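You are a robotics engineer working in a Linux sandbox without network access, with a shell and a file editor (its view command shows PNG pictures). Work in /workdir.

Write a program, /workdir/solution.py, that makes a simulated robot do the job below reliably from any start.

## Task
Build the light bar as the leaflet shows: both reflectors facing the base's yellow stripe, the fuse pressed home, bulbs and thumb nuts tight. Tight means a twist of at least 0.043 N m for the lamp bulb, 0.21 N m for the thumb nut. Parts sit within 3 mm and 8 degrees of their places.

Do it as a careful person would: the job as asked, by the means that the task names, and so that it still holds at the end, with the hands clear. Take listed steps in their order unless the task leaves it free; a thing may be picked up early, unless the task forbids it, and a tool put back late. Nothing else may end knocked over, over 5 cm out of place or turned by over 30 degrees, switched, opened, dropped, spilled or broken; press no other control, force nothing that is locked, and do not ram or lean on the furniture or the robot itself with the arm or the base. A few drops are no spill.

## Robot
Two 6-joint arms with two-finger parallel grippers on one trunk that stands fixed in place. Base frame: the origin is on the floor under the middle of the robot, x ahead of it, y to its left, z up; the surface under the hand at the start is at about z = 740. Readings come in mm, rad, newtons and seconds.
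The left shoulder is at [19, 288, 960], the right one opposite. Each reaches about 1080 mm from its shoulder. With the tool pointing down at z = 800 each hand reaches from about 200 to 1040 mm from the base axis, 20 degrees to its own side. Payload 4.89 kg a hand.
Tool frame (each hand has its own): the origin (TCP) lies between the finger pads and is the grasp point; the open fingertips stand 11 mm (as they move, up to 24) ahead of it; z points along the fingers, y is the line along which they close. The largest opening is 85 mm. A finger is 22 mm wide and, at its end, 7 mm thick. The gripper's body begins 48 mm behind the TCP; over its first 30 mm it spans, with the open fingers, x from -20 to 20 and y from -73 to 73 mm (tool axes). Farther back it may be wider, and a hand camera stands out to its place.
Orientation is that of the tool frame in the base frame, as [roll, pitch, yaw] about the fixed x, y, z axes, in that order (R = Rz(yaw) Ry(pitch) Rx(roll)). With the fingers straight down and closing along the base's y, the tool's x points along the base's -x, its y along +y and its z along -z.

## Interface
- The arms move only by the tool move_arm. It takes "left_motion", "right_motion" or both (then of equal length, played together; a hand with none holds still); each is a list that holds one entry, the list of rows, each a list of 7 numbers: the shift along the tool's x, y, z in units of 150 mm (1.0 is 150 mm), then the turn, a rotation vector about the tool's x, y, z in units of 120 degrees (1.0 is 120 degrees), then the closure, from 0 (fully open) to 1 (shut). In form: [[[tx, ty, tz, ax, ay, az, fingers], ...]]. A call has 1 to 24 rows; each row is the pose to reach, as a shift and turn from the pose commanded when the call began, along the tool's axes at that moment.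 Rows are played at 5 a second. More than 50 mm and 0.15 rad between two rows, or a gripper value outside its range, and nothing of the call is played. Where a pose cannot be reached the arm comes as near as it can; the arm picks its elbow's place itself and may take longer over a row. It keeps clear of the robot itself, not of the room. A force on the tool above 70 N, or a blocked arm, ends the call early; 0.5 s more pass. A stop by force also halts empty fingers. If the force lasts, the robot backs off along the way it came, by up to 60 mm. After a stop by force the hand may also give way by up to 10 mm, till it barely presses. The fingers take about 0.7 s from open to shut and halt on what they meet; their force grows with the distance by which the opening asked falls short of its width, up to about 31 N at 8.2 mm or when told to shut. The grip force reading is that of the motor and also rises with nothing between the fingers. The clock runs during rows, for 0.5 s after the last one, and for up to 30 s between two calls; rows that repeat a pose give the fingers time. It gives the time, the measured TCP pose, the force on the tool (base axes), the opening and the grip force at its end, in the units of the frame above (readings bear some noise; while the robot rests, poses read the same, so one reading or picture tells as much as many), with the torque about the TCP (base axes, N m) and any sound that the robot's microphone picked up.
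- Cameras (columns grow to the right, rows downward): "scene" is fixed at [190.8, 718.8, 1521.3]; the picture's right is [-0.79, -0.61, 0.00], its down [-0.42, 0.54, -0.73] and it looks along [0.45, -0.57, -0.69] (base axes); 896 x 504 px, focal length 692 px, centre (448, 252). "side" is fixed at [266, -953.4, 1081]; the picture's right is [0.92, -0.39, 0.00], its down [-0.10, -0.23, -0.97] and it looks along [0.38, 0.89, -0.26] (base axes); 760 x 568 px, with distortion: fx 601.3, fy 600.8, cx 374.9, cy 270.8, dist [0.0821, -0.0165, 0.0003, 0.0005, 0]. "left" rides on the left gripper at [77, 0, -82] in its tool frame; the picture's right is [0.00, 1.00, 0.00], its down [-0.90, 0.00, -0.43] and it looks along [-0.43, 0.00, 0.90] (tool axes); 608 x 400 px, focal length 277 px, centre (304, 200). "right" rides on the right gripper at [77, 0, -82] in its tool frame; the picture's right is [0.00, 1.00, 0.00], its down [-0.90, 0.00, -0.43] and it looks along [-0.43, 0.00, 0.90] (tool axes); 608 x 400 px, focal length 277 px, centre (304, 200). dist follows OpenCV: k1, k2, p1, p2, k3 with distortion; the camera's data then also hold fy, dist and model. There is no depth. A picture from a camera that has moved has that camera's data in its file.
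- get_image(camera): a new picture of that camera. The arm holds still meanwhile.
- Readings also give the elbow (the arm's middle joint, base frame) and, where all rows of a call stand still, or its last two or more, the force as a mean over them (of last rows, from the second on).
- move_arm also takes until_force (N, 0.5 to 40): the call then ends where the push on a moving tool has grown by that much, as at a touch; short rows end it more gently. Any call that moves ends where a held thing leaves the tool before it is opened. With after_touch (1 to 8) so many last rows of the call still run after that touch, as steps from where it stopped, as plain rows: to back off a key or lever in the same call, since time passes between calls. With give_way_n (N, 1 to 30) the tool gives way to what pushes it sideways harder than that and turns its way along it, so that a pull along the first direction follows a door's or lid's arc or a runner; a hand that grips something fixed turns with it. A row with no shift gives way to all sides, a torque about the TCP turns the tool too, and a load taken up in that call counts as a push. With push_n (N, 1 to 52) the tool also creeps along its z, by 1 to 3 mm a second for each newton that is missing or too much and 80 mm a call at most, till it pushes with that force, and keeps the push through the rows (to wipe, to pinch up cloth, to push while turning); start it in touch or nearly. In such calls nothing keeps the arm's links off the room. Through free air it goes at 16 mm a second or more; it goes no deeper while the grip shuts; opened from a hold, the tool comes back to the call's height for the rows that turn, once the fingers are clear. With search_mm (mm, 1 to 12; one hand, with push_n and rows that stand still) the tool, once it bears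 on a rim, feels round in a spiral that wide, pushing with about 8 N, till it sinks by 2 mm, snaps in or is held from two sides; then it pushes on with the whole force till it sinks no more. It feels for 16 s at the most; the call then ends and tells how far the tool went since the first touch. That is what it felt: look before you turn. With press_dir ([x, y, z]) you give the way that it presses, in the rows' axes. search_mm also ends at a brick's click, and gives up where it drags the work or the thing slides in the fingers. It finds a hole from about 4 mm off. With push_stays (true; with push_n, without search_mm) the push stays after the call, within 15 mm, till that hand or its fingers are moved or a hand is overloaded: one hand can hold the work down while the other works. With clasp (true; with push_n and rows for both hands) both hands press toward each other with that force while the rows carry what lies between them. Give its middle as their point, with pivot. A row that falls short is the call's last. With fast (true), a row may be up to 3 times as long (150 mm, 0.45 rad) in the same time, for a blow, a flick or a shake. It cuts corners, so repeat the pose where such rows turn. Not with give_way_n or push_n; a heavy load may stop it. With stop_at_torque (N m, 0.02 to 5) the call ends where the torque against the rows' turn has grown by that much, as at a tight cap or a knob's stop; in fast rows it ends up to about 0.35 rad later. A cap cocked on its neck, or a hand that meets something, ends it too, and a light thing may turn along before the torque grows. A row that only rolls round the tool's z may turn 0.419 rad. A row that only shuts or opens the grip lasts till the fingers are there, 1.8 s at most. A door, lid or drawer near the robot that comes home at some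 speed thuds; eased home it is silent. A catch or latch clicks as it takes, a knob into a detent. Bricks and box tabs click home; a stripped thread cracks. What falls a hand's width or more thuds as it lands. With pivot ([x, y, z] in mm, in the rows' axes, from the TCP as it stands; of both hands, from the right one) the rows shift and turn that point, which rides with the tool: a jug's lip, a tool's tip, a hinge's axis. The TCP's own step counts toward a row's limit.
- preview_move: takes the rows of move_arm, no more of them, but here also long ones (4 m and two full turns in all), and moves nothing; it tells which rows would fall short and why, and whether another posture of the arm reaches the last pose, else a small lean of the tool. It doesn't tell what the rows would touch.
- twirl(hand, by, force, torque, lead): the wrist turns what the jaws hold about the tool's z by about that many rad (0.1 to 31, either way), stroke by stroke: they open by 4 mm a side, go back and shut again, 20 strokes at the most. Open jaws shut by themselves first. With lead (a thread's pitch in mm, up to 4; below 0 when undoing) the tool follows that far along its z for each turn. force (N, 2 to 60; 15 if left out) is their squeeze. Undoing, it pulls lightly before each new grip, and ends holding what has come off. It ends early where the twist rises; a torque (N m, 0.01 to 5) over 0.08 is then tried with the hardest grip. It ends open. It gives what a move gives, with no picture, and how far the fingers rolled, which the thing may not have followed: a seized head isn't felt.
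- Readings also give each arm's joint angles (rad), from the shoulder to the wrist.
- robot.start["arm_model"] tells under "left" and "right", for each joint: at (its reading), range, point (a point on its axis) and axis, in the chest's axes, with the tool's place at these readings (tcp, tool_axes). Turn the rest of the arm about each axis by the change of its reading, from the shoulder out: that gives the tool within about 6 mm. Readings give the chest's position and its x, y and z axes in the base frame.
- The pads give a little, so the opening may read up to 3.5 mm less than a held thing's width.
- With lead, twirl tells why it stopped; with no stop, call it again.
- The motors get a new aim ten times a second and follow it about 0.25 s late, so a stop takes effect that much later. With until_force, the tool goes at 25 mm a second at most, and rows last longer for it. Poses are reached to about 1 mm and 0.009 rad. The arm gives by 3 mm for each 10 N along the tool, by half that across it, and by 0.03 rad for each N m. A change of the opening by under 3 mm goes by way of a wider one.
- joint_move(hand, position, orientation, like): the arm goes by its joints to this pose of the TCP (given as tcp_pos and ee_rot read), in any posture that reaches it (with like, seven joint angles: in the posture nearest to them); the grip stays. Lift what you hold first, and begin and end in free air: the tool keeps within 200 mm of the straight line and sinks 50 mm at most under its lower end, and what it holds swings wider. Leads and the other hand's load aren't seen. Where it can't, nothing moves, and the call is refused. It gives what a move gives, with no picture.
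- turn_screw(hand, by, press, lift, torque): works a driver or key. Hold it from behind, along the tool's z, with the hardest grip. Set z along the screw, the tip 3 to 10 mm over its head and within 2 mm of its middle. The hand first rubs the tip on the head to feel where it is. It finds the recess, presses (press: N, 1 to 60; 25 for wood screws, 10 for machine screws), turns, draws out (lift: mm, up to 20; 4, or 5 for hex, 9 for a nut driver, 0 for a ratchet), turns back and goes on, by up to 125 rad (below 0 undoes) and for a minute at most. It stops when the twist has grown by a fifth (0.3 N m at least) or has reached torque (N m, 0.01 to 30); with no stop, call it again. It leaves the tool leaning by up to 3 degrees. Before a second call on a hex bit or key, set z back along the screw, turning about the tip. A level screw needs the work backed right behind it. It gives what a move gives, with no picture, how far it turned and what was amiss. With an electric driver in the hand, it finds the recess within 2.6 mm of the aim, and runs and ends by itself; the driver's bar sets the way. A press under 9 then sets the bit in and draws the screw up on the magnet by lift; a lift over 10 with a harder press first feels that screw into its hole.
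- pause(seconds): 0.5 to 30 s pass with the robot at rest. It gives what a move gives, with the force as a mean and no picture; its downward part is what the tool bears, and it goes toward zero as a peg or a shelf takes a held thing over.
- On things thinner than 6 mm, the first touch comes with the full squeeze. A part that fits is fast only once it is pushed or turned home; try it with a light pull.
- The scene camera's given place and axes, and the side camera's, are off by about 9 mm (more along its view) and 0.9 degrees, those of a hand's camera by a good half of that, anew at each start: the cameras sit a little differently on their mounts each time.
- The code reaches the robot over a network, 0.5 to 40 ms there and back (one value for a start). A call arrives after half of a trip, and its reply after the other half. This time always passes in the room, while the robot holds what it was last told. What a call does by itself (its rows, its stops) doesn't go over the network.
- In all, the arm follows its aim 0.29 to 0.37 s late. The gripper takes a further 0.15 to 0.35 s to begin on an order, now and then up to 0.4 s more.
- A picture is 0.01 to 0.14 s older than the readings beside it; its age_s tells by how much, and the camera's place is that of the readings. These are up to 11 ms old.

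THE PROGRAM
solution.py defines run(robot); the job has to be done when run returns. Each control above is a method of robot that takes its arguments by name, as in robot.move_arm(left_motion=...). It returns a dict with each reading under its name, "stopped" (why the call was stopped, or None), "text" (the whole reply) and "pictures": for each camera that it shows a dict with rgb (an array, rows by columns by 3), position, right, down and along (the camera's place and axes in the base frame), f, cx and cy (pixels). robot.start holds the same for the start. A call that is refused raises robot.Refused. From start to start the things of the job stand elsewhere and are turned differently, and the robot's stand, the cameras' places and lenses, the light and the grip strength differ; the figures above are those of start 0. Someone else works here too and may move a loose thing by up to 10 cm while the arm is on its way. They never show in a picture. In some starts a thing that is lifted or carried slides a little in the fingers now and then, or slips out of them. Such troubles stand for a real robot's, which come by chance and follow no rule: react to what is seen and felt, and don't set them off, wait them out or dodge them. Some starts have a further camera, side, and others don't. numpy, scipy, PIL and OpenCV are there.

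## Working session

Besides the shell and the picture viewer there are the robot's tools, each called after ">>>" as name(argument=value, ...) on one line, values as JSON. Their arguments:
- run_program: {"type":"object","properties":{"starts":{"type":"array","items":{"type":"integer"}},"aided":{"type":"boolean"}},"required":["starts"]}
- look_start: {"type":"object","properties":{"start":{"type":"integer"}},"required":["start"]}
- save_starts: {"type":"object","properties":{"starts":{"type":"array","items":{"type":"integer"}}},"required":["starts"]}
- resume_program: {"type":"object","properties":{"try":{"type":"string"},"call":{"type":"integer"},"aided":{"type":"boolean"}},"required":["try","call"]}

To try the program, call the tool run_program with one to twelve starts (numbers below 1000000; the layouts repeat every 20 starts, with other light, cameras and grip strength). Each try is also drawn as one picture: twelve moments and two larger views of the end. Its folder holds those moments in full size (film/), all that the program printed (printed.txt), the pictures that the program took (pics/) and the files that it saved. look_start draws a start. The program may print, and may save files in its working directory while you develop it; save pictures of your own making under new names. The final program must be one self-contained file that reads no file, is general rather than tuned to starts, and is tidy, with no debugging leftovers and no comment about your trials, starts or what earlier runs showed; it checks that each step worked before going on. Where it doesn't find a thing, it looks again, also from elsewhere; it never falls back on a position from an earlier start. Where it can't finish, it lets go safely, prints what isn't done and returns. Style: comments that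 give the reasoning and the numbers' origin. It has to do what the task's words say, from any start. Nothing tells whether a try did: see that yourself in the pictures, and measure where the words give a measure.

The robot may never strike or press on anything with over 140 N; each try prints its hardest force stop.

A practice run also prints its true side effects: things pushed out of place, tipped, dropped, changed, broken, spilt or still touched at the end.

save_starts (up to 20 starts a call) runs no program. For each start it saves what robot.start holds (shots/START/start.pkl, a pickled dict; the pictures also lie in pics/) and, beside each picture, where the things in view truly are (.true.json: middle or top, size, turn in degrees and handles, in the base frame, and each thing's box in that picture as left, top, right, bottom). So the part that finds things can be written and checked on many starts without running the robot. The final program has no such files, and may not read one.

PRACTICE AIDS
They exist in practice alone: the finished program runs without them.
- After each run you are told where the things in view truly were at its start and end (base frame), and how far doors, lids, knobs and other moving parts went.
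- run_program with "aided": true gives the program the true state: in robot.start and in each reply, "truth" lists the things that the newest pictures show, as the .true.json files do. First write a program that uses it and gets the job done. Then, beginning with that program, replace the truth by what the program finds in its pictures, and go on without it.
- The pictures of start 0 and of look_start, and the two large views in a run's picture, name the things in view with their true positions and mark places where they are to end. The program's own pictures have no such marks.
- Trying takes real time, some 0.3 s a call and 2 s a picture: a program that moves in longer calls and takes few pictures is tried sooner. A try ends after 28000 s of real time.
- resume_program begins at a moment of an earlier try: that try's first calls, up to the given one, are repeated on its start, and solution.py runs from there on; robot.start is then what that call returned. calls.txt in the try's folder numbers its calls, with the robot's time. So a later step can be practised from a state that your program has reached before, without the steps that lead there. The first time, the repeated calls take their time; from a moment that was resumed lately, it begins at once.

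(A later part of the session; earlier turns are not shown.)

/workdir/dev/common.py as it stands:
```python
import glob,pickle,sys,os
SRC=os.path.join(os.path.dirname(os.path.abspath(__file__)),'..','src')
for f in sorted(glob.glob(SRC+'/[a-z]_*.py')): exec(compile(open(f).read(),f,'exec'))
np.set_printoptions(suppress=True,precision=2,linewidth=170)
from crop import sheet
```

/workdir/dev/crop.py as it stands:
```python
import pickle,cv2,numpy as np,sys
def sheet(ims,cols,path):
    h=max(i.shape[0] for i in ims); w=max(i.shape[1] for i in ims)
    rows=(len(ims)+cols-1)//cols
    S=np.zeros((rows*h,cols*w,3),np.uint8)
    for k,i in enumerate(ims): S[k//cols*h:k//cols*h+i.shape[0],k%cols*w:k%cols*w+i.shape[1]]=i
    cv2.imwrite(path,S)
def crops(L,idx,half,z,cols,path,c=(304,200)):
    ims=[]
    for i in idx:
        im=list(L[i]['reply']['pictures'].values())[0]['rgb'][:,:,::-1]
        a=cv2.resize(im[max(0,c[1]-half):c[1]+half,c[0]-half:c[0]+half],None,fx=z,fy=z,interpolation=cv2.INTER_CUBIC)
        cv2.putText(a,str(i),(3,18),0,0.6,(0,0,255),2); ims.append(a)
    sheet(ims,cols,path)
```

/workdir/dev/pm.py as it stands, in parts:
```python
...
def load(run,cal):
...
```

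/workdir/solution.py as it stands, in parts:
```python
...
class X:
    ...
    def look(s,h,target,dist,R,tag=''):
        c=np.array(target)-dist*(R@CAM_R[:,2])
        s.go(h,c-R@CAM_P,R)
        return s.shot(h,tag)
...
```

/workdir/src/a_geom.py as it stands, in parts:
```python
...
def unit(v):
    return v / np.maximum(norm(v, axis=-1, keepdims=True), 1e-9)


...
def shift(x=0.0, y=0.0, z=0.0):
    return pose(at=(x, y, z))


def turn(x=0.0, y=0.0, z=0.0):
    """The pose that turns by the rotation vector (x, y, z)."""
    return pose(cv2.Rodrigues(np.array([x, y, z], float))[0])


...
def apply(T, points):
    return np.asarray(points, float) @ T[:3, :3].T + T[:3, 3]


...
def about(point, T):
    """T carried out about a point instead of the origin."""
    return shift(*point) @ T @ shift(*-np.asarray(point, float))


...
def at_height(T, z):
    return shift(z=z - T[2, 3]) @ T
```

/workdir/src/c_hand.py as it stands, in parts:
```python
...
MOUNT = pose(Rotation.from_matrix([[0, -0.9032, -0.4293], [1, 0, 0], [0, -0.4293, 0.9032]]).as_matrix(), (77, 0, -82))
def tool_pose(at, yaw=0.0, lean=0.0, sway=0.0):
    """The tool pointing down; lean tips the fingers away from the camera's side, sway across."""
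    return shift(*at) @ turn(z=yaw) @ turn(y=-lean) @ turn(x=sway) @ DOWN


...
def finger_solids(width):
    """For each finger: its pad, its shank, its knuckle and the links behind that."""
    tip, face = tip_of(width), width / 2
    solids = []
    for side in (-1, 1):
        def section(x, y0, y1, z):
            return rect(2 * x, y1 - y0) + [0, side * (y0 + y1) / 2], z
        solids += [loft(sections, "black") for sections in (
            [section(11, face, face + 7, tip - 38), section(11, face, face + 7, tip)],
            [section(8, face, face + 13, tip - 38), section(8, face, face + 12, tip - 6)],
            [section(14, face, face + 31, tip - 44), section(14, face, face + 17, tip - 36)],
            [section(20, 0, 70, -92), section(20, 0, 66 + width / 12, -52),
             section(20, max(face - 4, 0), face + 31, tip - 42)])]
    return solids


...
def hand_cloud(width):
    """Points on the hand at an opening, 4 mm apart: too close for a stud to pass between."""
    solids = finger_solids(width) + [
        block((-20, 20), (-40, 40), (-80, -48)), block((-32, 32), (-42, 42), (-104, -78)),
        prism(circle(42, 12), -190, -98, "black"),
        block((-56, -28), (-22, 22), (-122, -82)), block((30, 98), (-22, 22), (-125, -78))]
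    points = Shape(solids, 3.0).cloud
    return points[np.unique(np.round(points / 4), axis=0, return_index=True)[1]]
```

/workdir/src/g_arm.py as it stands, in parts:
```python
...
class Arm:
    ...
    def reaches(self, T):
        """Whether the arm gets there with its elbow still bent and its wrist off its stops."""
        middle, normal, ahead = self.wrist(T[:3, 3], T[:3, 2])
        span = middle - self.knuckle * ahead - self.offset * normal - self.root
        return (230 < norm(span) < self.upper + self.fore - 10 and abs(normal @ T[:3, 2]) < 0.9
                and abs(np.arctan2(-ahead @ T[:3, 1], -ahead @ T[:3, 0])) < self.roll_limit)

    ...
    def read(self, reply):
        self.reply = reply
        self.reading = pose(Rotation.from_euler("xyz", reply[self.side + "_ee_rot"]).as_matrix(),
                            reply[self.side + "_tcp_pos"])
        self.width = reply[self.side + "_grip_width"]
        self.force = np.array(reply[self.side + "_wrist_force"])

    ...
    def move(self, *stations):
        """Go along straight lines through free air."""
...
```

View /workdir/tmp/a.png

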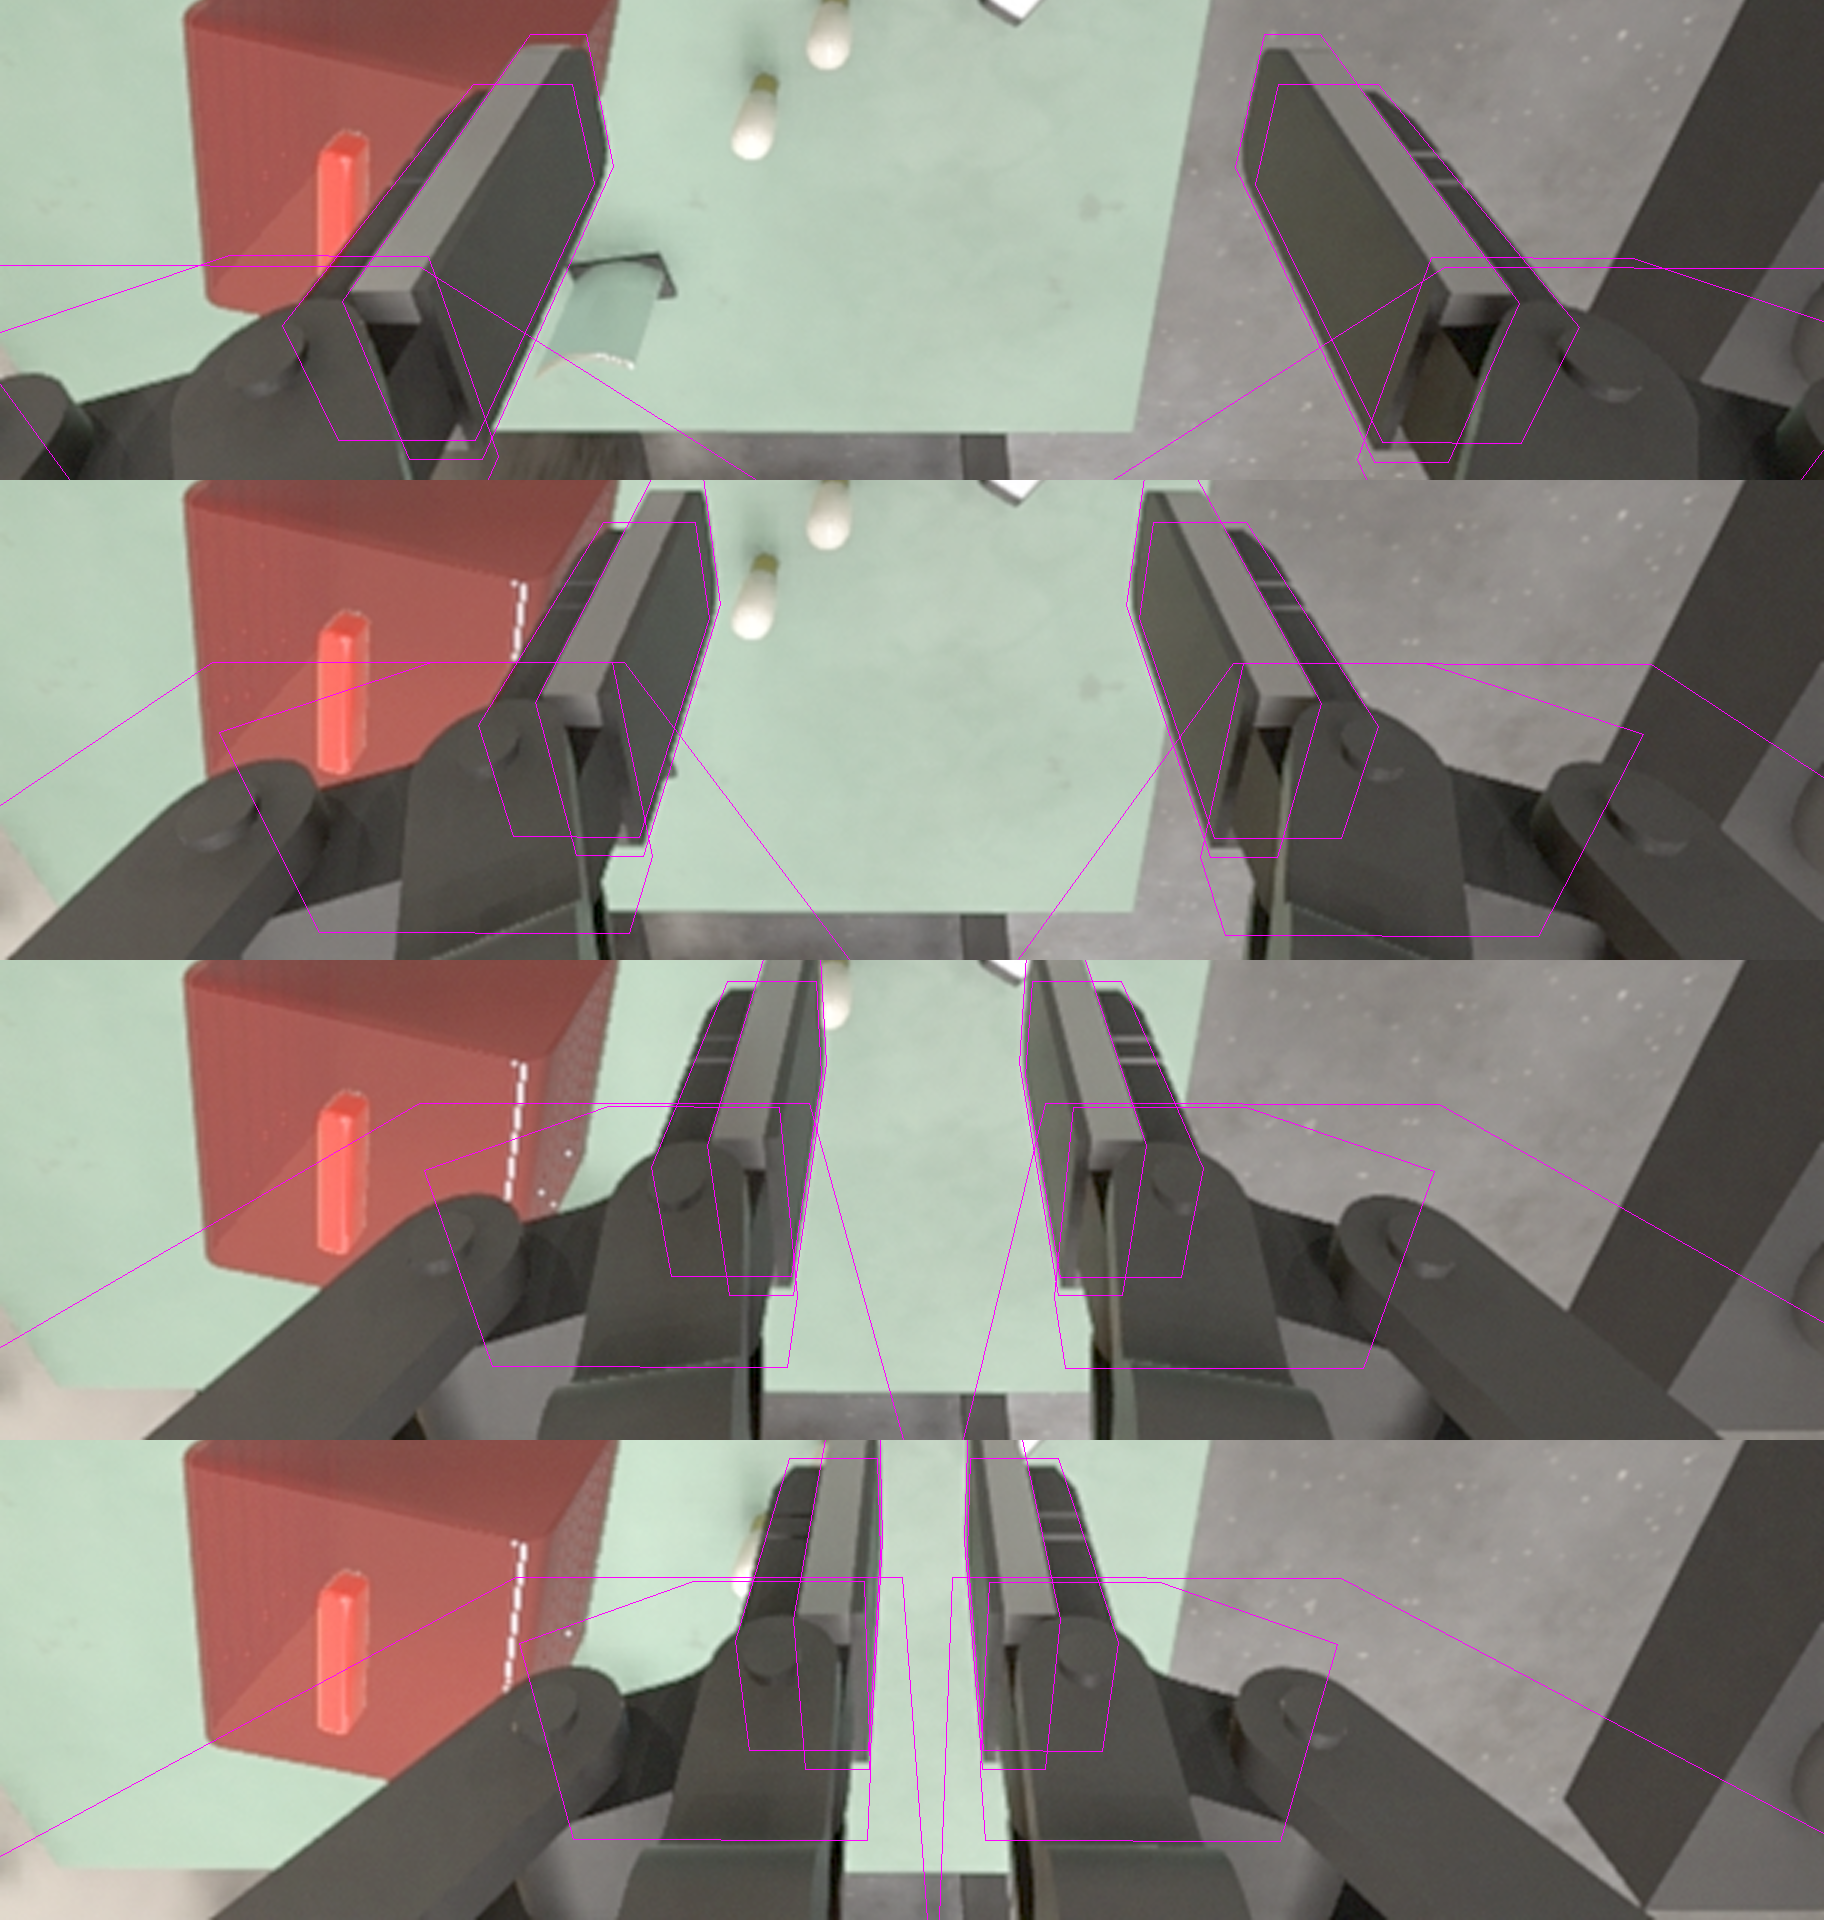

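```bash
cd /workdir && python - <<'E'
p='/workdir/src/c_hand.py';s=open(p).read()
s=s.replace("""[section(20, 0, 70, -92), section(20, 0, 66 + width / 12, -52),
             section(20, max(face - 4, 0), face + 31, tip - 42)])]""","""[section(20, 5, 70, -92), section(20, face, 66 + width / 12, tip - 66),
             section(20, face, face + 33, tip - 44)])]""")
s=s.replace("4 mm apart","5 mm apart").replace("points / 4)","points / 5)")
open(p,'w').write(s)
E
cat > dev/build.py <<'E'
import glob,sys
s=''.join(open(f).read() for f in sorted(glob.glob('/workdir/src/[a-z]_*.py')))
for f in sys.argv[1:]: s+='\n\n'+open('/workdir/dev/'+f).read()
open('/workdir/solution.py','w').write(s.rstrip()+'\n');compile(s,'solution.py','exec');print(s.count('\n'),'lines')
E
cat > dev/e4.py <<'E'
import pickle
def gaze(arm,point,yaw,dist,lean=0,sway=0):
    T=tool_pose((0,0,0),yaw,lean,sway);T=shift(*(point-apply(T@MOUNT,[0,0,dist])))@T
    t=unit((arm.root-point)[:2])
    for a in deg(np.arange(0,40,4)):
        U=about(point,turn(-a*t[1],a*t[0]))@T
        U=at_height(U,max(U[2,3],905))
        if arm.reaches(U): return U
def run(robot):
    A=[Arm(robot,h) for h in('left','right')];log=[]
    b=[t for t in robot.start['truth'] if t['name']=='light bar base'][0]['centre']
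    def shot(a,T,tag):
        if T is None or not a.reaches(T): print('skip',tag);return
        a.move(T);v=a.look();log.append((a.side,tag,{k:x for k,x in a.reply.items() if k!='pictures'}))
    try:
        A[1].move(tool_pose((420,-560,1050)))
        for a in A:
            s=a.sign
            for x,y,lean in((500,100,-10),(500,330,-10),(500,560,-10),(650,560,-5),(650,330,-5),(650,100,-5),(780,100,0),(800,330,0),(800,560,0)):
                shot(a,tool_pose((x,s*y,1020),0,deg(lean)),'survey')
            for x,y,yaw in((820,450,-90),(780,200,-90),(780,330,90),(780,560,90)):
                shot(a,tool_pose((x,s*y,1020),s*deg(yaw),deg(-10)),'side')
            a.move(tool_pose((b[0]-100,b[1]+s*150,1000)))
            p=np.array([b[0],b[1]+s*75,755])
            for yaw,lean,sway,d in((-130,-10,0,260),(-75,0,0,260),(0,15,0,280),(0,-15,0,250),(90,0,0,260),(165,-10,0,260),(90,-25,0,250)):
                shot(a,gaze(a,p,-s*deg(yaw),d,deg(lean),deg(sway)),'cal')
            a.move(tool_pose((420,s*560,1050)))
    finally: pickle.dump(log,open('log.pkl','wb'))
E
python dev/build.py e4.py
```

```text
573 lines
```

>>> run_program(starts=[0,1], aided=true)

```text
start 0: the program ran to its end; ended at 162 s after 127 calls; force stops 0; side effects: none; picture: runs/006_start0/film.png
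truly, at the start (base frame, mm): light bar base middle [719.0, -56.0, 802.0], turned -91.0 degrees; thrust bush middle [573.0, -63.0, 745.0], turned -31.0 degrees; gear wheel middle [591.0, 219.0, 749.0], turned -32.0 degrees; worm motor middle [505.0, 258.0, 749.0], turned -35.0 degrees; lamp reflector middle [729.0, 476.0, 770.0], turned -170.0 degrees; lens dome middle [784.0, 327.0, 794.0], turned -107.0 degrees; thrust bush middle [534.0, -193.0, 745.0], turned -47.0 degrees; gear wheel middle [486.0, -427.0, 749.0], turned -94.0 degrees; worm motor middle [483.0, -267.0, 749.0], turned 59.0 degrees; lamp reflector middle [602.0, -477.0, 770.0], turned -89.0 degrees; lens dome middle [783.0, -358.0, 794.0], turned -42.0 degrees; diamond mirror middle [714.0, 201.0, 775.0], turned -42.0 degrees; centre cover middle [581.0, -321.0, 790.0], turned -4.0 degrees; lamp bulb middle [637.0, 336.0, 764.0], turned 69.0 degrees; thumb nut middle [578.0, -135.0, 748.0], turned 84.0 degrees; lamp bulb middle [599.0, 285.0, 764.0], turned -101.0 degrees
truly, at the end (base frame, mm): light bar base middle [719.0, -56.0, 802.0], turned -91.0 degrees; thrust bush middle [573.0, -63.0, 745.0], turned -31.0 degrees; gear wheel middle [591.0, 219.0, 749.0], turned -32.0 degrees; worm motor middle [505.0, 258.0, 749.0], turned -35.0 degrees; lamp reflector middle [729.0, 476.0, 770.0], turned -170.0 degrees; lens dome middle [784.0, 327.0, 794.0], turned -107.0 degrees; thrust bush middle [534.0, -193.0, 745.0], turned -47.0 degrees; gear wheel middle [486.0, -427.0, 749.0], turned -94.0 degrees; worm motor middle [483.0, -267.0, 749.0], turned 59.0 degrees; lamp reflector middle [602.0, -477.0, 770.0], turned -89.0 degrees; lens dome middle [783.0, -358.0, 794.0], turned -42.0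 degrees; diamond mirror middle [714.0, 201.0, 775.0], turned -42.0 degrees; centre cover middle [581.0, -321.0, 790.0], turned -4.0 degrees; lamp bulb middle [637.0, 336.0, 764.0], turned 69.0 degrees; thumb nut middle [578.0, -135.0, 748.0], turned 84.0 degrees; lamp bulb middle [599.0, 285.0, 764.0], turned -101.0 degrees

start 1: the program ran to its end; ended at 162 s after 127 calls; force stops 0; side effects: none; picture: runs/006_start1/film.png
truly, at the start (base frame, mm): light bar base middle [753.0, -140.0, 802.0], turned -94.0 degrees; thrust bush middle [726.0, -378.0, 745.0], turned 88.0 degrees; gear wheel middle [519.0, 157.0, 749.0], turned -103.0 degrees; worm motor middle [930.0, 189.0, 749.0], turned -20.0 degrees; lamp reflector middle [601.0, 160.0, 770.0], turned -71.0 degrees; lens dome middle [738.0, 177.0, 794.0], turned 17.0 degrees; thrust bush middle [609.0, -240.0, 745.0], turned -95.0 degrees; gear wheel middle [511.0, -317.0, 749.0], turned -156.0 degrees; worm motor middle [529.0, -223.0, 749.0], turned -170.0 degrees; lamp reflector middle [578.0, -591.0, 770.0], turned -12.0 degrees; lens dome middle [836.0, -459.0, 794.0], turned 92.0 degrees; diamond mirror middle [606.0, -160.0, 775.0], turned 156.0 degrees; centre cover middle [676.0, -464.0, 790.0], turned -83.0 degrees; lamp bulb middle [537.0, 243.0, 764.0], turned -114.0 degrees; thumb nut middle [505.0, -61.0, 748.0], turned -106.0 degrees; lamp bulb middle [633.0, -38.0, 764.0], turned -150.0 degrees
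truly, at the end (base frame, mm): light bar base middle [753.0, -140.0, 802.0], turned -94.0 degrees; thrust bush middle [726.0, -378.0, 745.0], turned 88.0 degrees; gear wheel middle [519.0, 157.0, 749.0], turned -103.0 degrees; worm motor middle [930.0, 189.0, 749.0], turned -20.0 degrees; lamp reflector middle [601.0, 160.0, 770.0], turned -71.0 degrees; lens dome middle [738.0, 177.0, 794.0], turned 17.0 degrees; thrust bush middle [609.0, -240.0, 745.0], turned -95.0 degrees; gear wheel middle [511.0, -317.0, 749.0], turned -156.0 degrees; worm motor middle [529.0, -223.0, 749.0], turned -170.0 degrees; lamp reflector middle [578.0, -591.0, 770.0], turned -12.0 degrees; lens dome middle [836.0, -459.0, 794.0], turned 92.0 degrees; diamond mirror middle [606.0, -160.0, 775.0], turned 156.0 degrees; centre cover middle [676.0, -464.0, 790.0], turned -83.0 degrees; lamp bulb middle [537.0, 243.0, 764.0], turned -114.0 degrees; thumb nut middle [505.0, -61.0, 748.0], turned -106.0 degrees; lamp bulb middle [633.0, -38.0, 764.0], turned -150.0 degrees
```

```bash
cd /workdir; cat runs/006_start*/printed.txt; cat >> dev/common.py <<'E'
import json
def pic(f):
    d=json.load(open(f[:-4]+'.json'));d['rgb']=cv2.imread(f)[:,:,::-1];return d
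def handpics(run):
    fs=[f for f in glob.glob(f'/workdir/runs/{run}/pics/*.png') if not os.path.basename(f).startswith('000_') and ('left' in f or 'right' in f)]
    return sorted(fs,key=lambda f:int(os.path.basename(f).split('_')[0]))
E
cd dev; python -c "
from common import *
fs=handpics('006_start1');print(len(fs))
sheet([cv2.resize(cv2.imread(f),None,fx=.6,fy=.6,interpolation=cv2.INTER_AREA) for f in fs],5,'../tmp/a.png')"
```

```text
40
```

View /workdir/tmp/a.png

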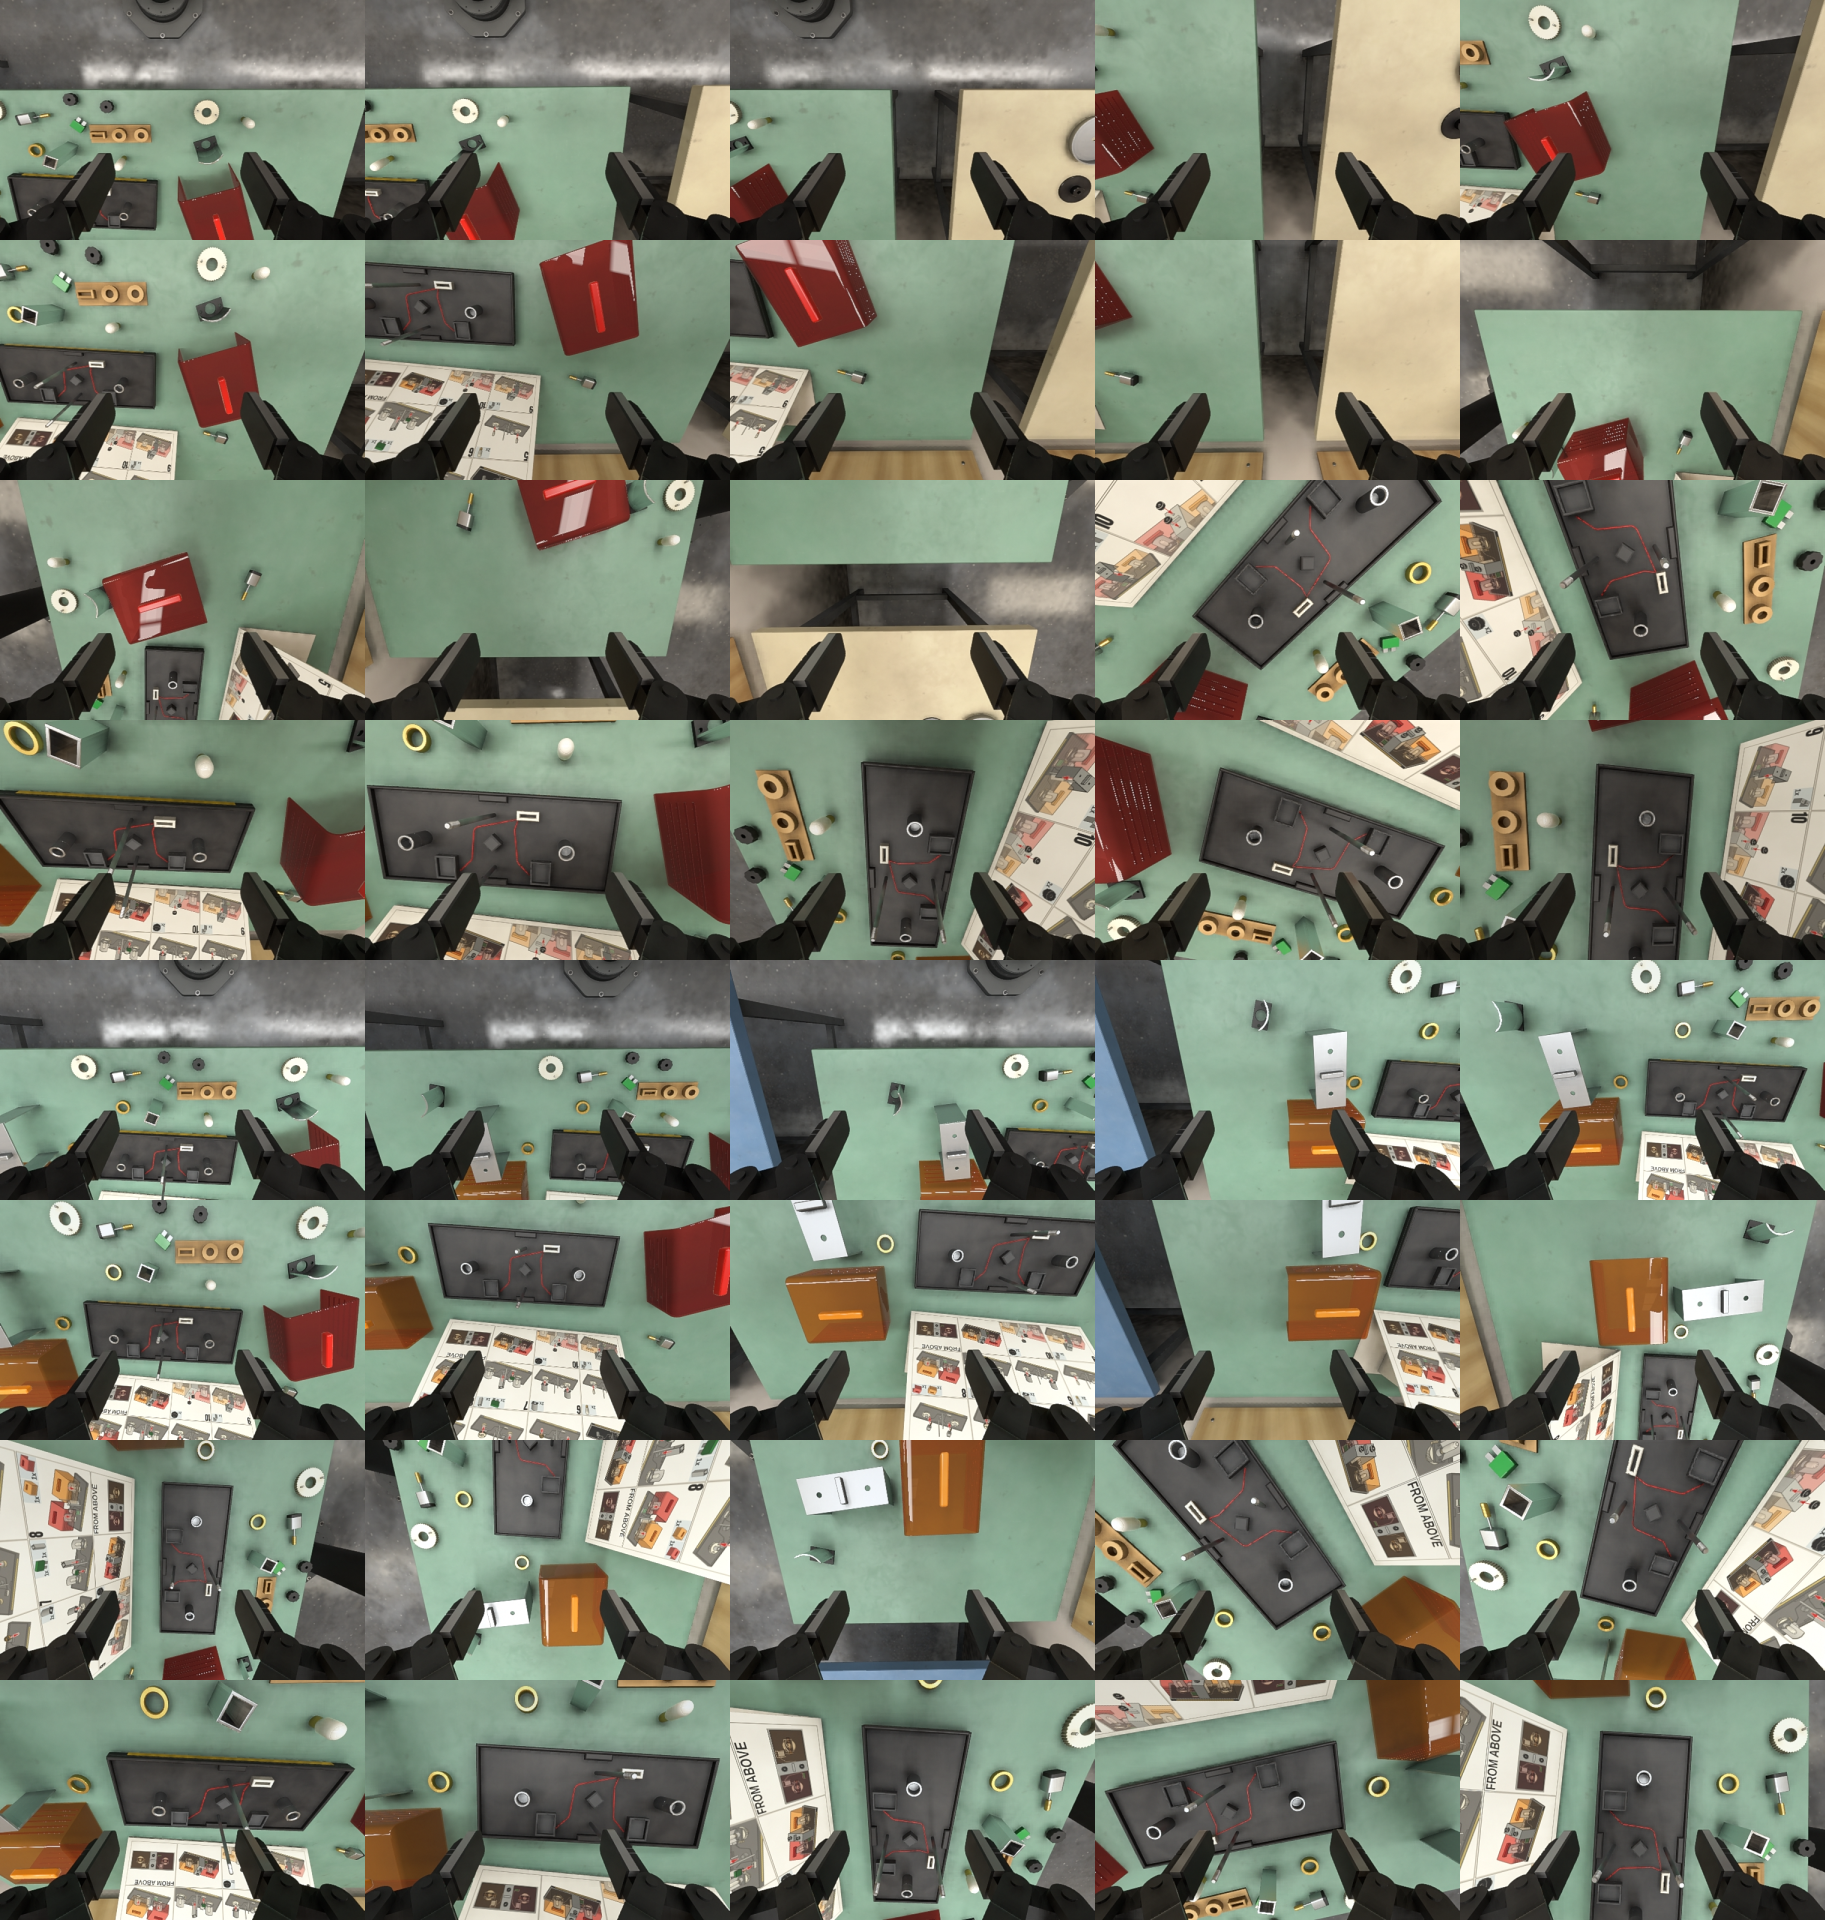

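```bash
cd /workdir && python - <<'E'
p='dev/e4.py';s=open(p).read()
a=s.index("            for x,y,lean in");b=s.index("            a.move(tool_pose((b[0]-100")
s=s[:a]+'''            shot(a,tool_pose((690,s*40,1040),0,deg(-8)),'first')
            for x,y,yaw,lean in((-130,90,0,-10),(-130,330,0,-10),(-10,430,0,-10),(-10,220,0,-10),(110,220,0,-5),(130,400,0,-10),(90,400,-90,-10),(-90,330,-90,-10)):
                for back in range(0,200,10):
                    T=tool_pose((b[0]+x-back,b[1]+s*y,1020),s*deg(yaw),deg(lean+(back/8 if not yaw else 0)))
                    if a.reaches(T): break
                shot(a,T,'survey')
'''+s[b:]
s=s.replace("(165,-10,0,260),(90,-25,0,250))","(165,-10,0,260))")
open(p,'w').write(s)
E
python dev/build.py e4.py
```

```text
575 lines
```

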